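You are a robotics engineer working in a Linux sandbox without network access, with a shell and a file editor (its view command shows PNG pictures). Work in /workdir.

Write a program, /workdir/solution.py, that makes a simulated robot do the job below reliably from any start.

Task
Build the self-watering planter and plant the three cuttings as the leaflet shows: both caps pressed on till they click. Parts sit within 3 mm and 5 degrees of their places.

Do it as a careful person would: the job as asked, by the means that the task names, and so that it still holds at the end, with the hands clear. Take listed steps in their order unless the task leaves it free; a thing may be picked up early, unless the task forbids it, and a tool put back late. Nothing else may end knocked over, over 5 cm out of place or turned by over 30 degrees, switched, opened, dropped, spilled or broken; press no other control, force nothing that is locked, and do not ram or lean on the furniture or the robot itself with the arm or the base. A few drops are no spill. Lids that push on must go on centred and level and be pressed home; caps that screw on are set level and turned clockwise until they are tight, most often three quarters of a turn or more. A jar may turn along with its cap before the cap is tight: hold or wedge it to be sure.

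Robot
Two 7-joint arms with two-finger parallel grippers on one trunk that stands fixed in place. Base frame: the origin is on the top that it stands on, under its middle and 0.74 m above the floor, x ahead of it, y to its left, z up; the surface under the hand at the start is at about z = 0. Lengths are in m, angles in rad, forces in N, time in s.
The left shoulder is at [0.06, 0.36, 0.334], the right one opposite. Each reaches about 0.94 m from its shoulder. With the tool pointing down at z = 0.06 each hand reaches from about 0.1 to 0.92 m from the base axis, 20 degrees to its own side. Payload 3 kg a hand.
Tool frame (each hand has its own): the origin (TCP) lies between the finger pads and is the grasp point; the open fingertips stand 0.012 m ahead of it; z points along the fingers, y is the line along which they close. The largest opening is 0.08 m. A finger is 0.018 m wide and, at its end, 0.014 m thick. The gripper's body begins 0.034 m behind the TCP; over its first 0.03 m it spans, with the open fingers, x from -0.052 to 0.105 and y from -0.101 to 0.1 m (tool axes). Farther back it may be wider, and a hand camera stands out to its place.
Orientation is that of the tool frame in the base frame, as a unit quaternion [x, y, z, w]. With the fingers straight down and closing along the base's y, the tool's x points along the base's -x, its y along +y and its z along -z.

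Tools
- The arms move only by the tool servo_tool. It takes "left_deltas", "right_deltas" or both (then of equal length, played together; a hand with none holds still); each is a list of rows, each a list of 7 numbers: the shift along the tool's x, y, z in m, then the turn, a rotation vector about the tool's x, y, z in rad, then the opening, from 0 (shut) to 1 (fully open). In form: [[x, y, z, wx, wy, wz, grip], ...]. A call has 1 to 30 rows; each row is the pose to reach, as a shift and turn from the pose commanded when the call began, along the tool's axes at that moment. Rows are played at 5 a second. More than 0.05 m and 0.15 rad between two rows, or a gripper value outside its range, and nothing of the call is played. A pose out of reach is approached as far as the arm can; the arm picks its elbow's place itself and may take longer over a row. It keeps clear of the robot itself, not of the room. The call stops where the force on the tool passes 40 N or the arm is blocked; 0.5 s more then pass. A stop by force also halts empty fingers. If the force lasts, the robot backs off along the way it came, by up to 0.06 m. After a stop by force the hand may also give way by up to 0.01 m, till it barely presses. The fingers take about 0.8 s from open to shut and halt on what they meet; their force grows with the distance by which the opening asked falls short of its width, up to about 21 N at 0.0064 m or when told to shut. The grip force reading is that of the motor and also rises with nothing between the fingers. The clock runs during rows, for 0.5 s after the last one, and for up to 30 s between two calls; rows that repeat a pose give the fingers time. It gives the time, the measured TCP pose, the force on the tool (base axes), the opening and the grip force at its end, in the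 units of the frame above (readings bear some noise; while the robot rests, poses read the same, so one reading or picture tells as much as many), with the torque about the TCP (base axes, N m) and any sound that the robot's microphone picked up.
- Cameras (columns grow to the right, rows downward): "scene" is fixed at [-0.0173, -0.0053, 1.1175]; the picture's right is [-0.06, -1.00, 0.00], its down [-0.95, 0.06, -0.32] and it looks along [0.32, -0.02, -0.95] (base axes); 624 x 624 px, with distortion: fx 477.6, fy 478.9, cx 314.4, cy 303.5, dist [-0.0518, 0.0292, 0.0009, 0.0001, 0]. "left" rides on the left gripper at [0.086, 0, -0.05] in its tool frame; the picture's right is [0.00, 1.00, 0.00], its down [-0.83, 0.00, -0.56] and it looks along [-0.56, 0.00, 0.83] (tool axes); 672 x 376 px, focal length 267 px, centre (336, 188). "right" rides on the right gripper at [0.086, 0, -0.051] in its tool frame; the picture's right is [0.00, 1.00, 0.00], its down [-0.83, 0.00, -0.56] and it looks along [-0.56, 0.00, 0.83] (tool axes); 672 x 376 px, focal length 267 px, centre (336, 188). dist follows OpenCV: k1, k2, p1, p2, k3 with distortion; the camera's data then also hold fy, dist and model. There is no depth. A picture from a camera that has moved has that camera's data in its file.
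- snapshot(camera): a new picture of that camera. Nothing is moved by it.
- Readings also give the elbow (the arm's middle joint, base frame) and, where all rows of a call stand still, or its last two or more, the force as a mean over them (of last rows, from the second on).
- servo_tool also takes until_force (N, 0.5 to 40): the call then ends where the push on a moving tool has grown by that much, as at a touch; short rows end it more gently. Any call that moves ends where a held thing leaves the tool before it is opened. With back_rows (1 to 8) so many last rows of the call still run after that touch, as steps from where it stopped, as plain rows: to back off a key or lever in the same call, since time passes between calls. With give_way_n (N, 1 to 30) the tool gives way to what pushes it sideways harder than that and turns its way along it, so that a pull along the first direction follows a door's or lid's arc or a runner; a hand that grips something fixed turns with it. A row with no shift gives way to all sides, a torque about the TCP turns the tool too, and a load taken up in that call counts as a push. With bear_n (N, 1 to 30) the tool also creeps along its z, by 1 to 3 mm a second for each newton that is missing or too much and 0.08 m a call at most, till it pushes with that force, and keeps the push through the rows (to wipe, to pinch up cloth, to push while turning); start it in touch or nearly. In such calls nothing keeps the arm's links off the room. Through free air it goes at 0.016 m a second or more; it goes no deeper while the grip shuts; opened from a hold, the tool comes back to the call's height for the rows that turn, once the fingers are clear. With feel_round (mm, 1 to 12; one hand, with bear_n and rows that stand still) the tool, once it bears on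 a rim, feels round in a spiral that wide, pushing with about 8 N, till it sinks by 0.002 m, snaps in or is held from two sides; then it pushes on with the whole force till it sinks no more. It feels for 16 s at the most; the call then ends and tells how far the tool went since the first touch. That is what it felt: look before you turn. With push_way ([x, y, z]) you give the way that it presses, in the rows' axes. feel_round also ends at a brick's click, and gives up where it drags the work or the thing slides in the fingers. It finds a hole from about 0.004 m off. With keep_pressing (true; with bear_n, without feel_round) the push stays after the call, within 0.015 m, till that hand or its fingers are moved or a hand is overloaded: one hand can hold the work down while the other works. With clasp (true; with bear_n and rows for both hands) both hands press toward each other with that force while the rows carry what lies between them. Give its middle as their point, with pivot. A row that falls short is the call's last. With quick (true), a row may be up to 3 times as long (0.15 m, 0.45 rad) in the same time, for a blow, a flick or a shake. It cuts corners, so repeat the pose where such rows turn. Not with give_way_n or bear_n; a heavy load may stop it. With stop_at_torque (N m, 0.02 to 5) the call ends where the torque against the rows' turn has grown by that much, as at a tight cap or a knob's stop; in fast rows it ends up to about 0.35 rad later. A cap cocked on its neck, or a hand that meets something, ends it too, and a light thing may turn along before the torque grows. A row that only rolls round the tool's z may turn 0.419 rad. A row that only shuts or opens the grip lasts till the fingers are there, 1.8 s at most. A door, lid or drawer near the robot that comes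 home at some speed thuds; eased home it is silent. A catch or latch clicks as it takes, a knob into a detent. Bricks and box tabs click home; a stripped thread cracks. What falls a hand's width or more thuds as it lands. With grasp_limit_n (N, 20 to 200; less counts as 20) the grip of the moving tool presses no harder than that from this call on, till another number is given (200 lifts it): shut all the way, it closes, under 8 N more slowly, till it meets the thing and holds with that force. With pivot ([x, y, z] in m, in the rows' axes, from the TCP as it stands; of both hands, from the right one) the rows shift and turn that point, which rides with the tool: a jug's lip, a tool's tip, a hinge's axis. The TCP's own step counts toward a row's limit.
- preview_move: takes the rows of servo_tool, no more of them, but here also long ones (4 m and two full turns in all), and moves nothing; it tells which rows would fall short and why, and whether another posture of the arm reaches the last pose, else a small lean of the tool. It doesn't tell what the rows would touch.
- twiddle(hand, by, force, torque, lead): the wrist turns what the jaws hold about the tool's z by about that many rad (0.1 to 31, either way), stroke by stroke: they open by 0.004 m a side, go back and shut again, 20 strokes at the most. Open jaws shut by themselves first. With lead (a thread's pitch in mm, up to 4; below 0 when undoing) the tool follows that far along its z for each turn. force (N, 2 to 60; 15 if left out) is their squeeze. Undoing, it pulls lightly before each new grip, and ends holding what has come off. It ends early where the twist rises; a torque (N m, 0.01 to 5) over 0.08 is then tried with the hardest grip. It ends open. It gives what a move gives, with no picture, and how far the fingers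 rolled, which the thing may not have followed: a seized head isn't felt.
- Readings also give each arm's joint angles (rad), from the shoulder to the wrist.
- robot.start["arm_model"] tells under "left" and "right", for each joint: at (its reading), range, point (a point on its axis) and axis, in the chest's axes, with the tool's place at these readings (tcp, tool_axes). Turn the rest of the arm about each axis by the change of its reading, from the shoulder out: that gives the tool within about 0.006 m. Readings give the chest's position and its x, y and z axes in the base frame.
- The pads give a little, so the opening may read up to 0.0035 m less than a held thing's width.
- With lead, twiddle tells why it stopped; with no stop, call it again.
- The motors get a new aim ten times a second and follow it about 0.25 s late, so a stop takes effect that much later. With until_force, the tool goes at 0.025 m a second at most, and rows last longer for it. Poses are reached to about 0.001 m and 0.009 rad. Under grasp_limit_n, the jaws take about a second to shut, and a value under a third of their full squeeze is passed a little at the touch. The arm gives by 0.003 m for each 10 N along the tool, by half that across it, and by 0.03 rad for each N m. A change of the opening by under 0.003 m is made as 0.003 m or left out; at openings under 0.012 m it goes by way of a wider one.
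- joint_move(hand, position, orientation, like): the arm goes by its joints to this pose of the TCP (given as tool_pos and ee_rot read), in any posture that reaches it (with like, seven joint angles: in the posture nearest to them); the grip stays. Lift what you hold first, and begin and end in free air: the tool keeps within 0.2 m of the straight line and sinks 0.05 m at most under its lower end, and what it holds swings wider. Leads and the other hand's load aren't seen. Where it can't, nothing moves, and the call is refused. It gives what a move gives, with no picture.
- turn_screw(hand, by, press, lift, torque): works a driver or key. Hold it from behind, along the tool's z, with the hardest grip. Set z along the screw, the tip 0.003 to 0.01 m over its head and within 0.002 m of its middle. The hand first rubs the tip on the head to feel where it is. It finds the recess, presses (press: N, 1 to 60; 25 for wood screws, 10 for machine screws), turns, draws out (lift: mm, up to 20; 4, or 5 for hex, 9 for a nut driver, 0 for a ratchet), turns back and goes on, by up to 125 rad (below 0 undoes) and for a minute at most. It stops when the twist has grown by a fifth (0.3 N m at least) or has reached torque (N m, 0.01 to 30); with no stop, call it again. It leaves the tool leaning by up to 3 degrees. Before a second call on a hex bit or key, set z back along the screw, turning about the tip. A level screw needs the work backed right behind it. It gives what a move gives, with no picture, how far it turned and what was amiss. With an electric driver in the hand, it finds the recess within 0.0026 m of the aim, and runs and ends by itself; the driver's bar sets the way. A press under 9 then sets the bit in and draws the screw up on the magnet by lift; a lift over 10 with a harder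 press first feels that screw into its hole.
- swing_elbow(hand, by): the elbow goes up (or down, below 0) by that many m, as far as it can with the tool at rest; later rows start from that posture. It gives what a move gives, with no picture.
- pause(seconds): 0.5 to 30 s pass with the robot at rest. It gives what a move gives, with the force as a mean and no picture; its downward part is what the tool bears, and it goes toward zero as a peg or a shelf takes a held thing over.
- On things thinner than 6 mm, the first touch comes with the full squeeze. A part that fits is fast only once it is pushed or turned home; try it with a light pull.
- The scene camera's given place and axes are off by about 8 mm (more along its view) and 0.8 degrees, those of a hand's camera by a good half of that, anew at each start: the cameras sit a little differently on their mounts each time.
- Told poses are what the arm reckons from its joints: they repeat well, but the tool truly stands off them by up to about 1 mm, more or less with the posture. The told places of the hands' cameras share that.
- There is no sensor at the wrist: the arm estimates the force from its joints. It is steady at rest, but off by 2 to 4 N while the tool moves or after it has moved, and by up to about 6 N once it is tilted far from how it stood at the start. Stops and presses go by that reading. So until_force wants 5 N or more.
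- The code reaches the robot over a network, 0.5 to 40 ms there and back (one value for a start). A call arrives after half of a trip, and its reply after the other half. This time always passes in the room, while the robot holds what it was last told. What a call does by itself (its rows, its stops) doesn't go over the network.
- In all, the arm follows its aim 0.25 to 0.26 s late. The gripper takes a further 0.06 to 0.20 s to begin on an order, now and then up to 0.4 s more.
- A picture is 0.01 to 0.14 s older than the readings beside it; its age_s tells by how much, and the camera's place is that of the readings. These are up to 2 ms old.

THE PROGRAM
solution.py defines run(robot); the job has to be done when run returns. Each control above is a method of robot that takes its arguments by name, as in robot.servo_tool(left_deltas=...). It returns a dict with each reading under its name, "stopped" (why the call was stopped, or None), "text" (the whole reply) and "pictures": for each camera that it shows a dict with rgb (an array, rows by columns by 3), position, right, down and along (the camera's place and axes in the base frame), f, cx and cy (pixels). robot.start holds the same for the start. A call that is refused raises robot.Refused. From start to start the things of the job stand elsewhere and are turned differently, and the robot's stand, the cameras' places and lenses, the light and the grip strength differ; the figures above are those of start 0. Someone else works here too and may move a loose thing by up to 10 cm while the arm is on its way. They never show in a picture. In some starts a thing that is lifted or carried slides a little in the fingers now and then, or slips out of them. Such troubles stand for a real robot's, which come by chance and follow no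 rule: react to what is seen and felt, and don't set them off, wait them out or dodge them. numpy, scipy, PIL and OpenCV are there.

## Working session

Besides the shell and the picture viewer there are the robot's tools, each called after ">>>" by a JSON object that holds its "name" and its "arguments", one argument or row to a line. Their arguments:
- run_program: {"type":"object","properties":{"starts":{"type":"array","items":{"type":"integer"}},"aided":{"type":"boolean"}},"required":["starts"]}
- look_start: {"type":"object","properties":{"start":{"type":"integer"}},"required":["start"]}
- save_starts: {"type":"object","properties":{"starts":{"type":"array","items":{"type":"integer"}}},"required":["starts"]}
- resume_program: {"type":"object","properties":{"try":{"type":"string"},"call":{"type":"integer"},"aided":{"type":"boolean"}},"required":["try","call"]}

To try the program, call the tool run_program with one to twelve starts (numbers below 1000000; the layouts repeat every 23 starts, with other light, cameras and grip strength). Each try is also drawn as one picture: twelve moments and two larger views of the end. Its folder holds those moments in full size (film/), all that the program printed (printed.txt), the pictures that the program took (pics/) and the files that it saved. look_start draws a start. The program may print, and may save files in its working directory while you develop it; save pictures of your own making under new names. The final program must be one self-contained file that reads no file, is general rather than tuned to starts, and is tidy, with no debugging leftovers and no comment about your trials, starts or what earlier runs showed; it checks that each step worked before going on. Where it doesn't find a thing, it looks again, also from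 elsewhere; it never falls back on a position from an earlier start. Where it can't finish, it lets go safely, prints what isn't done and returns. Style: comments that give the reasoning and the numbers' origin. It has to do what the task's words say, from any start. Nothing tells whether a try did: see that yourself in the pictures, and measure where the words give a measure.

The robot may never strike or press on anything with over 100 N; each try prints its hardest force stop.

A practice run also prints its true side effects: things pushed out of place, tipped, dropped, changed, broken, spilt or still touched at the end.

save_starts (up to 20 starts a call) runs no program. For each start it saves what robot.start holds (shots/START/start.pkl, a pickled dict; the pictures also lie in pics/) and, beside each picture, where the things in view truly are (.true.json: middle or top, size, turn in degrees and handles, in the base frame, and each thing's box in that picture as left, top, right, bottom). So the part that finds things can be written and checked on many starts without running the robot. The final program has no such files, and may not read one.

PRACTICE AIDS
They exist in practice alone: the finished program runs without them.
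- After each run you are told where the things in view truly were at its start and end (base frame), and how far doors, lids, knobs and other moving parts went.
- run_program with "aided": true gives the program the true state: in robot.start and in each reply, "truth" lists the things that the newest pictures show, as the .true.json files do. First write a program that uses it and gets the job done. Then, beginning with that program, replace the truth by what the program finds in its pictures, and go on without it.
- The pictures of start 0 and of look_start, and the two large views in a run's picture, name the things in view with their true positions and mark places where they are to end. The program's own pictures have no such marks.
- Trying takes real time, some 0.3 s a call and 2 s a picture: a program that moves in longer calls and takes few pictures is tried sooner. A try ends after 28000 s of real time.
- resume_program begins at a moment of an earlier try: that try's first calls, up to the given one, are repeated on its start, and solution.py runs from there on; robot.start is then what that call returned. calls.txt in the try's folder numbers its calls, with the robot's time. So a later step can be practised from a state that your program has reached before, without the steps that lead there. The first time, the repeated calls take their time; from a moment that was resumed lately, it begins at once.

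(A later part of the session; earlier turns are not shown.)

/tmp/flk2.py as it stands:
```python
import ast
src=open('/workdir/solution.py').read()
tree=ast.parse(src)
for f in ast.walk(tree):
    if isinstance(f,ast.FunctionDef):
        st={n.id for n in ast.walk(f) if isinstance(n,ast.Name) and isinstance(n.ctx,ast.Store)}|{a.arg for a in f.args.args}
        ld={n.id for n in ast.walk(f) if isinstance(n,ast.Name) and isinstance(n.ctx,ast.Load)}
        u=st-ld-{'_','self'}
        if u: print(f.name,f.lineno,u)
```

```bash
cd /workdir && ls && cat build && wc -l src/*.py && ls runs | tail -20
```

```text
bak
build
build_drop
dev
pics
py
runs
shots
solution.py
src
start0
tab.py
#!/bin/bash
# ./build            final solution.py
# ./build dev/x.py   sources + dev hooks + that runner
cd /workdir
if [ -z "$1" ]; then cat src/*.py | sed '/# DEV$/d' > solution.py; else cat src/*.py dev/truth.py dev/hooks.py "$@" > solution.py; fi
python3 -c "import ast;ast.parse(open('solution.py').read())" && wc -l solution.py
   140 src/a_head.py
   274 src/b_shapes.py
   228 src/c_arm.py
   652 src/d_plan.py
   298 src/e_view.py
   251 src/f_find.py
   251 src/g_crew.py
   532 src/h_job.py
  2626 total
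039_start243
039_start244
039_start245
039_start246
040_start247
040_start248
040_start249
040_start250
040_start251
040_start252
040_start253
040_start254
041_start247
042_start247
043_start247
044_start247
045_start10
045_start139
045_start20
045_start3
```

```bash
cd /workdir && ./build && awk 'length>120' solution.py | head; grep -n "DEV\|note(\|Dev\.\|find.log" solution.py; ./py /tmp/flk.py | grep -v "unused local" | head -20; ./py /tmp/flk2.py | head; cat src/h_job.py
```

```text
2574 solution.py
unused def run 2568
unused global run


# ----------------------------------------------------------------------------- the job

TOUCH = 6       # N; the force reading strays by up to 4 N while the tool moves


class Step:
    """One part's place: at this point (mm) in the frame of the thing that the step base has fitted.
    From where the part first meets its hole or neck it sinks by sink; from above all round it, by
    depth. It has gone in once it stands no more than proud over its place. A part that its hole
    does not centre may be left as far off as play."""

    def __init__(self, shape, base, at, sink=0, depth=None, proud=3, play=np.inf):
        self.shape, self.base, self.at = shape, base, np.array(at) * MM
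        self.sink, self.lift = sink * MM, (depth or sink) * MM + HOVER
        self.proud, self.play = proud * MM, play * MM
        self.thing = None

    @property
    def guide(self):
        """The thing by which the place is measured. So that the play of pot and cutting does not
        add up, a cutting goes by the deck."""
        return (self.base.base if self.shape is CUTTING else self.base).thing

    @property
    def seat(self):
        base = self.base.thing.pose if self.base.thing else self.base.seat
        return base @ pose_of(self.at)

    @property
    def place(self):
        return Place(self.seat, self.lift, self.shape.turns)

    def holds(self, thing):
        """Whether the thing is down in this place. A part that has missed its hole stands at least
        7 mm too high. Only a cutting is free to turn, and the task allows 5 degrees."""
        off = inverse(self.place.nearest(self.shape, thing.pose)) @ thing.pose
        rise = np.abs((placed(off, self.shape.corners) - self.shape.corners)[:, 2]).max()
        return bool(rise < 0.004 and np.hypot(*off[:2, 3]) < (0.01 if self.shape is DECK else 0.005)
                    and tilt_of(off) < 5 * DEG and abs(yaw_of(off)) < 3.5 * DEG)

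    def miss(self, thing):
        """How far the thing's middle is off to the side."""
        return np.hypot(*(thing.middle - placed(self.seat, self.shape.middle))[:2])

    def met_by(self, thing):
        """Whether the thing may stay as it is. 0.7 mm are allowed for the measurement."""
        return self.holds(thing) and self.miss(thing) < self.play + 0.0007


def leaflet_steps(trough):
    """The steps in the leaflet's order. A cutting's lower leaf points to the end with the gauge.
    The deck is only 2.5 mm high at its middle when one side is caught on the rim; caps stand
    2 mm high till they click. Of the task's 3 mm, up to 1.5 go to the deck's play in the trough.
    An arch that a jolt tips to the end of its play stays there, with its middle 3 mm off."""
    start = Step(TROUGH, None, (0, 0, 0))
    start.thing = trough
    deck = Step(DECK, start, (0, 0, 53), sink=7, proud=1.8)
    pots = [Step(POT, deck, (*place, -13), sink=25) for place in POT_PLACES]
    tube = Step(TUBE, deck, (*GAUGE_PLACE, -45), sink=57)
    return [*[Step(WICK, start, (*place, 8), sink=12, depth=52) for place in POT_PLACES],
            deck, Step(FILLER_CAP, deck, (*FILLER_PLACE, 14), sink=11, proud=4), *pots,
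            tube, Step(FLOAT, tube, (0, 0, 4), sink=91),
            Step(GAUGE_CAP, tube, (0, 0, 87), sink=8, depth=22, proud=4),
            *[Step(ARCH, deck, (*place, 12), sink=20, play=1.2) for place in ARCH_PLACES],
            *[Step(CUTTING, pot, (0, 0, 4), sink=36, play=1.2) for pot in pots]]


class Builder(Crew):
    """Carries out the steps."""

    def __init__(self, robot):
        super().__init__(robot)
        self.steps = leaflet_steps(self.trough)
        self.checked = False    # the whole planter has been looked at since the last move

    # -- handling

    def enter(self, arm, way):
        self.planner.tried.append((arm, way.goal))
        self.travel(arm, way.gate_joints, way.gate)
        arm.way = way

    def lift(self, arm):
        """Straight up to the top of the hand's way."""
        arm.move(moved(arm.aim, max(arm.way.above[2, 3] - arm.aim[2, 3], 0.001) * UP), pace=0.25)

    def leave(self, arm):
        """Up and out of the hand's way, into free air."""
        if arm.aim[2, 3] < arm.way.above[2, 3] - 0.003:
            self.lift(arm)
        way, arm.way = arm.way, None
        arm.move(way.gate, pace=0.5)

    def measure_hold(self, arm, view):
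        """Fits the held thing to the view. Between the flat pads it can only slide along them, turn
        about the line along which they close and, where it is round, roll. Mostly it has not, so a
        larger slide has to fit clearly better."""
        thing, trials = arm.load, []
        _, _, along, point = (arm.hold @ arm.grip.frame)[:3].T
        frame = view.tool @ pose_of(point) @ turn(y=np.arctan2(along[0], along[2]))
        for slide, handicap in ((0.0005, 0), (0.003, 0.08), (0.007, 0.15)):
            thing.pose = view.tool @ arm.hold
            roll = 0.015 + 12 * slide * (thing.shape is not DECK)
            spread = [slide, 0.0005, slide, 0.015, 0.01 + 15 * slide, roll]
            support, count = align(thing, [view], self.others(), spread, 0.001 + 2 * slide, frame=frame)
            change = inverse(view.tool) @ thing.pose @ inverse(arm.hold)  # DEV
            note('  hold', slide / MM, support, count, change[:3, 3] / MM, rotation_vector(change[:3, :3]) / DEG, 'err', Dev.err(thing))  # DEV
            # A few edges are soon matched by chance, so they count for less.
            trials.append((support * count / (count + 15) - handicap, inverse(view.tool) @ thing.pose))
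            if trials[-1][0] > 0.75:
                break
        support, hold = max(trials, key=lambda trial: trial[0])
        arm.hold = hold if support > 0.33 else arm.hold
        thing.pose = view.tool @ arm.hold

    def pick(self, plan):
        """Takes the thing. It is measured from three heights on the way, as it may have been moved."""
        arm, thing, way = plan.arm, plan.thing, plan.pick
        expected, views = thing.pose, []
        Dev.tag = 'pick ' + thing.shape.name  # DEV
        self.stand_aside(self.planner.other(arm), plan.aside)
        arm.set_opening(plan.grip.openings[0])
        self.enter(arm, way)
        for slide in (0.003, 0.002):
            views.append(self.look(arm))
            there = self.measure(thing, views[-1:], slide) and self.measure(thing, views, slide)
            thing.lost = not there or gap_between(thing.pose, expected)[0] > 0.012
            if any(other.lost for other in self.things):
                self.planner.tried.pop()
                raise Trouble("something is not where it was")
            arm.move(moved(thing.pose @ inverse(expected) @ way.goal, way.lift * UP))
        thing.set_here = False
        if arm.lower(way.lift, 0.004, TOUCH + 2):
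            thing.sure = False
            raise Trouble(f"the fingers met something on their way to the {thing.shape.name}")
        self.measure(thing, views + [self.look(arm)], 0.001)
        # 20 N is the gentlest grip that there is; 200 lifts the limit.
        arm.set_opening(0, grasp_limit_n=20 if thing.shape is CUTTING else 200)
        note('  width', arm.width / MM)  # DEV
        if not -0.005 < arm.width - plan.grip.width < 0.003:    # the pads give by up to 3.5 mm
            thing.sure = thing.lost     # either way it is looked for close by
            raise Trouble(f"the fingers did not close on the {thing.shape.name}")
        # Closing has drawn the grip's point into the middle between the pads.
        hold = inverse(arm.pose) @ thing.pose
        arm.hold = moved(hold, [0, -placed(hold, plan.grip.point)[1], 0])
        arm.load, arm.grip, arm.origin = thing, plan.grip, Place(thing.pose, thing.lift)
        thing.held, thing.lost = True, False
        self.lift(arm)
        Dev.tag = 'lifted ' + thing.shape.name  # DEV
        self.measure_hold(arm, self.look(arm))
        self.leave(arm)
        self.planner.tried.pop()

    def line_up(self, arm, place, sink, step):
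        """Brings the held thing to just over its hole. Returns the tool's pose at which it will be
        home. The part and its place are measured in the same pictures, so that errors cancel."""
        shape = arm.load.shape
        Dev.tag = 'hover ' + shape.name  # DEV
        for height in (sink + 0.008, sink + 0.003):
            view = self.look(arm)
            self.measure_hold(arm, view)
            if step and (step.guide.lost or not self.measure(step.guide, [view], 0.001)):
                step.guide.lost = True
                raise Trouble(f"the {step.guide.shape.name} is not where it was")
            goal = (step.place if step else place).nearest(shape, arm.way.goal @ arm.hold) @ inverse(arm.hold)
            if not self.planner.allows(goal, arm.grip.openings[1]):
                raise Trouble(f"the {shape.name} has slid too far in the fingers")
            over = arm.aim[2, 3] - goal[2, 3]
            arm.move(moved(goal, over * UP), pace=0.15)
            if arm.lower(over - height, 0.004, TOUCH + 2):
                note('  early touch', (arm.pose - goal)[:3, 3] / MM, arm.force)  # DEV
                break
        return goal

    def put(self, arm, way, place, step=None):
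        """Sets the held thing into the place, which is the step's if there is one, and lets go."""
        thing, goal, sink = arm.load, way.goal, step.sink if step else max(place.lift - HOVER, 0.005)
        self.enter(arm, way)
        arm.move(way.above, pace=0.5)
        arm.snapped = False
        try:
            for _ in range(3):
                goal = self.line_up(arm, place, sink, step)
                if self.feed(arm, goal, sink, step):
                    break
                self.lift(arm)
            else:
                if step:
                    step.base.thing.sure = False
                raise Trouble(f"the {thing.shape.name} does not go into its place")
        except Slip as slip:    # from here it may well have dropped into its place, so it is looked for there first
            print(f"Trouble: {slip}.")
            note('TROUBLE', slip, 'over its place')  # DEV
        thing.pose = moved(goal, (arm.pose - goal)[:3, 3] * [1, 1, 0]) @ arm.hold
        thing.lift, thing.clicked, thing.presses = max(way.lift, PICK_LIFT), arm.snapped, 0
        arm.load, thing.held, thing.set_here = None, False, True
        self.let_go(arm, thing, step)
        for _ in range(3):
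            if step and thing.sure and step.miss(thing) > step.play:
                self.centre(arm, thing, step)
        self.leave(arm)
        if step and thing.sure:
            self.planner.tried.clear()

    def let_go(self, arm, thing, step):
        """Opens the fingers, lifts them off, and looks whether the thing has stayed in its place.
        What is under strain follows one finger, so the fingers first give it just 2 mm each."""
        thing.sure = False
        arm.set_opening(arm.grip.width + 0.0042)
        if thing.shape is TUBE and thing.standing and not step:
            arm.lower(0.003, 0.001, TOUCH)      # if its collar rests on the pads, it stays hanging on one
        arm.set_opening(arm.grip.openings[1])
        self.lift(arm)
        Dev.tag = 'left ' + thing.shape.name  # DEV
        views = [self.look(arm)]
        thing.sure = self.sits(thing, step, views) if step else self.measure(thing, views, 0.002)
        note('  TRUE', Dev.rec(thing), step and step.miss(thing) / MM)  # DEV

    def centre(self, arm, thing, step):
        """Takes the thing under the hand, and sets it in the middle of its place. An arch need only
        be tipped upright. A cutting has to be lifted; it may have missed by chance or for hanging
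        aslant, so half the miss is allowed for."""
        seat, rise = step.place.nearest(thing.shape, thing.pose), 0.001 * UP
        if thing.shape is CUTTING:
            rise = 0.003 * UP
            arm.hold = moved(arm.hold, arm.hold[:3, :3] @ ((inverse(seat) @ thing.pose)[:3, 3] * [0.5, 0.5, 0]))
        grasp, goal = thing.pose @ inverse(arm.hold), seat @ inverse(arm.hold)
        note('  centre', step.miss(thing) / MM)  # DEV
        thing.sure = False
        arm.move(moved(grasp, arm.way.lift * UP), pace=0.25)
        if not arm.lower(arm.way.lift, 0.004, TOUCH):
            arm.set_opening(0)
            arm.move(moved(grasp, rise), moved(goal, rise), pace=0.05)
            arm.lower(rise[2] + 0.003, 0.001, TOUCH)
            note('  refed', (arm.pose - goal)[:3, 3] / MM, arm.force)  # DEV
            thing.pose = goal @ arm.hold
            self.let_go(arm, thing, step)

    def straighten(self, plan, step):
        """Goes back to a part that is down in its place but off its middle, and centres it."""
        arm = plan.arm
        self.stand_aside(self.planner.other(arm), plan.aside)
        arm.set_opening(plan.grip.openings[0])
        self.enter(arm, plan.pick)
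        arm.grip, arm.hold = plan.grip, plan.hold
        self.centre(arm, plan.thing, step)
        self.leave(arm)

    def feed(self, arm, goal, sink, step):
        """Lowers the held thing, from just over its hole, till it bears. True if it is then home.
        Where it stops short, it stands on the rim, and the hand feels round for the hole."""
        def height():
            return arm.pose[2, 3] - goal[2, 3]

        proud = step.proud if step else 0.004
        touched = arm.lower(0.006, 0.001, TOUCH) or arm.lower(sink + 0.003, 0.0015, TOUCH)
        note('  fed', touched, (arm.pose - goal)[:3, 3] / MM, arm.force)  # DEV
        if height() > proud:
            arm.play([arm.aim] * 3, bear_n=8, feel_round=3, push_way=(-arm.aim[2, :3]).tolist())
            note('  felt', (arm.pose - goal)[:3, 3] / MM, arm.force)  # DEV
        if height() < proud:
            return touched or not step
        # It may have slid up between the fingers, or down.
        hold = arm.hold
        self.measure_hold(arm, self.look(arm))
        return (arm.pose @ arm.hold - goal @ hold)[2, 3] < proud

    def sits(self, thing, step, views):
        """Whether the views show the thing in the step's place. An arch may lean in its sockets by
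        up to 3 degrees."""
        shape, others = thing.shape, self.others(thing)
        seat = step.place.nearest(thing.shape, thing.pose)  # DEV
        trials = [Thing(shape, thing.pose @ turn(x=tip * DEG)) for tip in ((0, -2.5, 2.5) if shape is ARCH else (0,))]
        if shape is CUTTING and len(views) > 1:
            spin_by_leaves(trials[0], views, others, self.planner.table)
        lean = 0.025 if shape in (ARCH, DECK) else 0.008
        spin = 0.08 if shape is CUTTING else 0.002 / shape.extent * bool(shape.turns)
        fits = [align(trial, views, others, [0.001, 0.001, 0.002, lean, lean, spin],
                      0.004 + lean * shape.height, frame=thing.pose) for trial in trials]
        (support, count), trial = max(fits), trials[fits.index(max(fits))]
        colour = colour_shown(trial, views, others)
        note('  sits', thing.shape.name, support, count, colour, (trial.pose - seat)[:3, 3] / MM, gap_between(trial.pose, seat)[1] / DEG, 'err', Dev.err(trial))  # DEV
        if count >= 20 and not (borne_out(support, colour) and step.holds(trial)):
            return False
        thing.pose = trial.pose if count >= 20 else thing.pose
        return True

    def push(self, arm, way, place):
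        """Pushes a thing along with the held tube, and puts the tube away."""
        thing = place.thing
        self.enter(arm, way)
        arm.move(way.above, pace=0.5)
        Dev.tag = 'push ' + thing.shape.name  # DEV
        view = self.look(arm)
        self.measure_hold(arm, view)
        if thing.lost or not self.measure(thing, [view], 0.002):
            thing.lost = True
            raise Trouble(f"the {thing.shape.name} is not where it was")
        goal = moved(way.goal, (Push(thing, place.shift).pose - way.goal @ arm.hold)[:3, 3])
        arm.move(moved(goal, way.lift * UP), pace=0.25)
        thing.sure = thing.set_here = False     # it is looked for round the push's end
        if not arm.lower(way.lift, 0.003, TOUCH):
            arm.creep(place.shift, 0.003, TOUCH)
            thing.pose = moved(thing.pose, 0.9 * (arm.pose - goal)[:3, 3] * [1, 1, 0])
            note('  pushed', (arm.pose - goal)[:3, 3] / MM, arm.force)  # DEV
            arm.move(goal, pace=0.25)
            self.look(arm)  # DEV
        self.leave(arm)
        self.set_aside(arm)

    def point_at(self, thing, arm, way, aside):
        """Brings the shut fingertips to the top of their way onto the thing, as that is seen on the way."""
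        self.stand_aside(self.planner.other(arm), aside)
        arm.set_opening(0)
        self.enter(arm, way)
        before = thing.middle
        self.measure(thing, [self.look(arm)], 0.001)
        arm.move(moved(way.above, thing.middle - before), pace=0.3)

    def drag(self, thing, poke, shift):
        """Draws the thing along under the fingertips, which hold better on it than it does on the table."""
        Dev.tag = 'drag ' + thing.shape.name  # DEV
        arm, way, _ = poke
        self.point_at(thing, *poke)
        thing.sure = thing.set_here = False     # it is looked for half way along
        thing.pose = moved(thing.pose, shift / 2)
        if arm.lower(way.lift + 0.004, 0.001, TOUCH):
            note('  touched', (arm.pose - way.goal)[:3, 3] / MM, arm.force)  # DEV
            shares = np.r_[np.zeros(6), np.linspace(0, 1, 20)]      # the push takes a second to build up
            arm.play([moved(arm.aim, share * shift) for share in shares],
                     bear_n=TOUCH, push_way=(-arm.aim[2, :3]).tolist())
            note('  dragged', (arm.pose - way.goal)[:3, 3] / MM, arm.force, arm.reply['stopped'])  # DEV
        self.leave(arm)

    def press(self, cap):
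        """Presses the cap with the shut fingertips, harder each time, till it is heard to snap."""
        Dev.tag = 'press ' + cap.shape.name  # DEV
        poke = self.planner.poke(cap, [placed(cap.pose, cap.shape.height * UP)])
        if not poke:
            raise Trouble(f"no hand gets onto the {cap.shape.name}")
        self.point_at(cap, *poke)
        arm, way, _ = poke
        above = arm.aim
        arm.snapped = False
        # The arm gives by up to 12 mm at 40 N. It stops 0.25 s late, so longer strides press harder still.
        for force, stride in ((15, 0.001), (25, 0.001), (35, 0.001), (40, 0.002)):
            if not arm.snapped:
                arm.lower(way.lift + 0.012, stride, force)
                note('  pressed', force, (arm.pose - way.goal)[:3, 3] / MM, arm.force, arm.snapped)  # DEV
                arm.move(above, pace=0.25)
        cap.clicked, cap.presses = arm.snapped, cap.presses + (not arm.snapped)
        self.leave(arm)
        if not cap.clicked:
            raise Trouble(f"the {cap.shape.name} did not click")

    # -- when something has gone wrong

    def set_aside(self, arm, skip=0):
        """Puts the held thing on a free spot or back where it was, passing over so many of these
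        places. If there is no such way, it is lowered where it is till it bears."""
        thing = arm.load
        thing.pose = arm.pose @ arm.hold
        attitudes = [True] if thing.shape is DECK else [True] * (thing.standing and thing.shape.stands) + [False]
        places = [Place(thing.set_down(spot, upright), HOVER, 0, spot=True)
                  for upright in attitudes for spot in self.planner.free_spots(thing)]
        for place in places + [arm.origin] if thing.shape.stands else [arm.origin] + places:
            way = self.planner.way_down(arm, place)
            skip -= bool(way)
            if skip < 0:
                self.put(arm, way, place)
                thing.sure = thing.set_here = False     # the trouble may have come from a false idea of it
                return
        arm.way = Way(arm.aim, 0)
        with suppress(Trouble):
            arm.lower(arm.aim[2, 3], 0.004, TOUCH)
        arm.set_opening(arm.grip.openings[0])
        self.mislay(arm)

    def mislay(self, arm):
        """Notes that the hand's load has left it and lies somewhere below."""
        thing, arm.load = arm.load, None
        thing.pose = arm.pose @ arm.hold
        thing.pose = moved(thing.pose, -thing.bottom * UP)
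        thing.held, thing.lost, thing.sure, thing.lift = False, True, True, PICK_LIFT

    def recover(self):
        """Brings both hands, empty, into free air."""
        for arm in self.arms:
            for attempt in range(4):
                try:
                    if arm.load and arm.width < arm.grip.width - 0.005:
                        self.mislay(arm)
                    if not arm.load and arm.width > arm.opening + 0.003:      # shut on something else
                        arm.set_opening(arm.width + 0.012)
                    if arm.way:
                        self.leave(arm)
                    if arm.load:
                        self.set_aside(arm, attempt if attempt < 3 else np.inf)
                except Trouble as trouble:
                    self.report(trouble)

    def report(self, trouble):
        print(f"Trouble: {trouble}.")
        note('TROUBLE', trouble); Dev.trouble()  # DEV
        if isinstance(trouble, Slip) and trouble.arm.load:
            self.mislay(trouble.arm)

    # -- the steps

    def early_move(self):
        """Parts that stand close to the trough may be hemmed in once the planter has grown. The
        plan that takes the next such part away while that is easier; or None."""
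        planter = [Thing(step.shape, step.seat) for step in self.steps]
        shapes = [step.shape for step in self.steps]
        for thing in self.things:
            beside = (np.abs(placed(inverse(self.trough.pose), thing.middle)[:2]) < [0.33, 0.21]).all()
            if beside and thing.shape.stands and not (thing.fitted or thing.shape is DECK) and thing.early_moves:
                first = shapes.index(thing.shape)
                gone = [other for other in self.things if other.shape in shapes[:first]]
                move = self.planner.early_move(thing, self.steps[first].place,
                                               planter[:first + shapes.count(thing.shape) - 1], gone)
                thing.early_moves = thing.early_moves - 1 if move else 0
                if move:
                    return move
        return None

    def get_at(self, thing):
        """For a thing that no hand can take: it is drawn out, or room is made round it. Failing
        that it is looked at anew."""
        dragging = self.planner.dragging_move(thing)
        if dragging:
            note('PLAN drag', thing.shape.name, thing.middle / MM, dragging[1] / MM, dragging[0][0].side, Dev.pit(dragging[0][1]), dragging[0][1].cost)  # DEV
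            return self.drag(thing, *dragging)
        plan = not thing.standing and self.planner.removal(self.planner.neighbours(thing), thing, DOUBTFUL)
        if not plan:
            thing.sure = False
            raise Trouble(f"no grip is to be had on the {thing.shape.name}")
        note('PLAN removal', plan.thing.shape.name, plan.thing.middle / MM, plan.cost)  # DEV
        self.pick(plan)
        self.put(plan.arm, plan.put, plan.place)

    def advance(self, step):
        """One move toward getting the step done; or, if a part is in its place, the step's end."""
        place = step.place
        loose = [thing for thing in self.planner.all(step.shape) if not thing.fitted]
        for thing in loose:
            if step.met_by(thing) and thing.presses < 2:
                if step.shape in CAPS and not thing.clicked:
                    self.press(thing)
                if step.shape is DECK:      # feeling for the rim may have dragged the trough along
                    self.shift(self.trough, levelled(thing.pose))
                if step.shape not in (ARCH, CUTTING):
                    thing.pose = step.seat
                step.thing, thing.fitted = thing, True
                return
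        self.checked = False
        for thing in loose:
            plan = step.holds(thing) and not step.met_by(thing) and self.planner.transfer(thing)
            if plan:
                note('PLAN straighten', thing.shape.name, plan.arm.side, step.miss(thing) / MM, Dev.pit(plan.pick), plan.cost)  # DEV
                return self.straighten(plan, step)
        plan = (step.shape is DECK and self.early_move()) or self.planner.next_move(loose, place)
        if not plan:
            return self.get_at(loose[self.random.integers(len(loose))])
        note('PLAN', plan.thing.shape.name, plan.arm.side, plan.thing.middle / MM, 'g', plan.thing.shape.grips.index(plan.grip), Dev.pit(plan.pick), Dev.pit(plan.put), plan.cost, plan.place is place or plan.place.pose[:3, 3] / MM)  # DEV
        if step.shape is DECK and plan.place is place:
            # The deck will hide the trough, so the hand measures that from the same posture beforehand.
            Dev.tag = 'before deck'  # DEV
            self.stand_aside(self.planner.other(plan.arm), plan.aside)
            self.travel(plan.arm, plan.put.gate_joints, plan.put.gate)
            self.measure(self.trough, [self.look(plan.arm)], 0.003)
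        self.pick(plan)
        if isinstance(plan.place, Push):
            self.push(plan.arm, plan.put, plan.place)
        else:
            self.put(plan.arm, plan.put, plan.place, step if plan.place is place else None)

    def check(self):
        """Looks at the finished planter from all sides. What does not seem to sit gets a closer look."""
        Dev.tag = 'check'  # DEV
        views = self.look_round(self.trough.middle + 0.06 * UP, 0.2, 0.25, 4)
        self.measure(self.planner.all(DECK)[0], views, 0.001)
        for step in self.steps:
            step.thing.sure = step.shape in (WICK, FLOAT) or self.sits(step.thing, step, views)     # those are covered
        self.checked = True

    def build(self):
        self.survey()
        troubles = 0
        for _ in range(8 * len(self.steps)):
            try:
                self.update_map()
                for step in self.steps:
                    # A part that has been knocked since is set anew, unless it is latched or carries others.
                    fast = any(other.base is step and other.thing for other in self.steps)
                    if step.thing and not (step.met_by(step.thing) or fast or step.thing.clicked):
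                        step.thing.fitted, step.thing = False, None
                step = next((step for step in self.steps if not step.thing), None)
                if step:
                    self.advance(step)
                elif self.checked:
                    return
                else:
                    self.check()
            except Trouble as trouble:
                troubles += 1
                if troubles > 20 or isinstance(trouble, DeadEnd):
                    raise
                self.report(trouble)
                self.recover()

    def finish(self):
        """Leaves the hands empty and clear, and tells what is not done."""
        self.recover()
        for arm in self.arms:
            with suppress(Trouble):
                self.stand_aside(arm, self.planner.rest(arm))
        left = [step.shape.name for step in self.steps if not (step.thing and step.holds(step.thing))]
        print(f"Not done: {', '.join(left)}." if left else "The planter is built and planted.")


def run(robot):
    builder = Builder(robot)
    Dev.things = lambda: builder.things  # DEV
    try:
        builder.build()
    except Exception as trouble:    # whatever it is, the hands still have to let go safely
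        note(traceback.format_exc())  # DEV
        builder.report(trouble)
    builder.finish()
```

```bash
cd /workdir && cp -r src bak/src_run046 && cp solution.py bak/solution_clean_046.py
```

```text
(no output)
```

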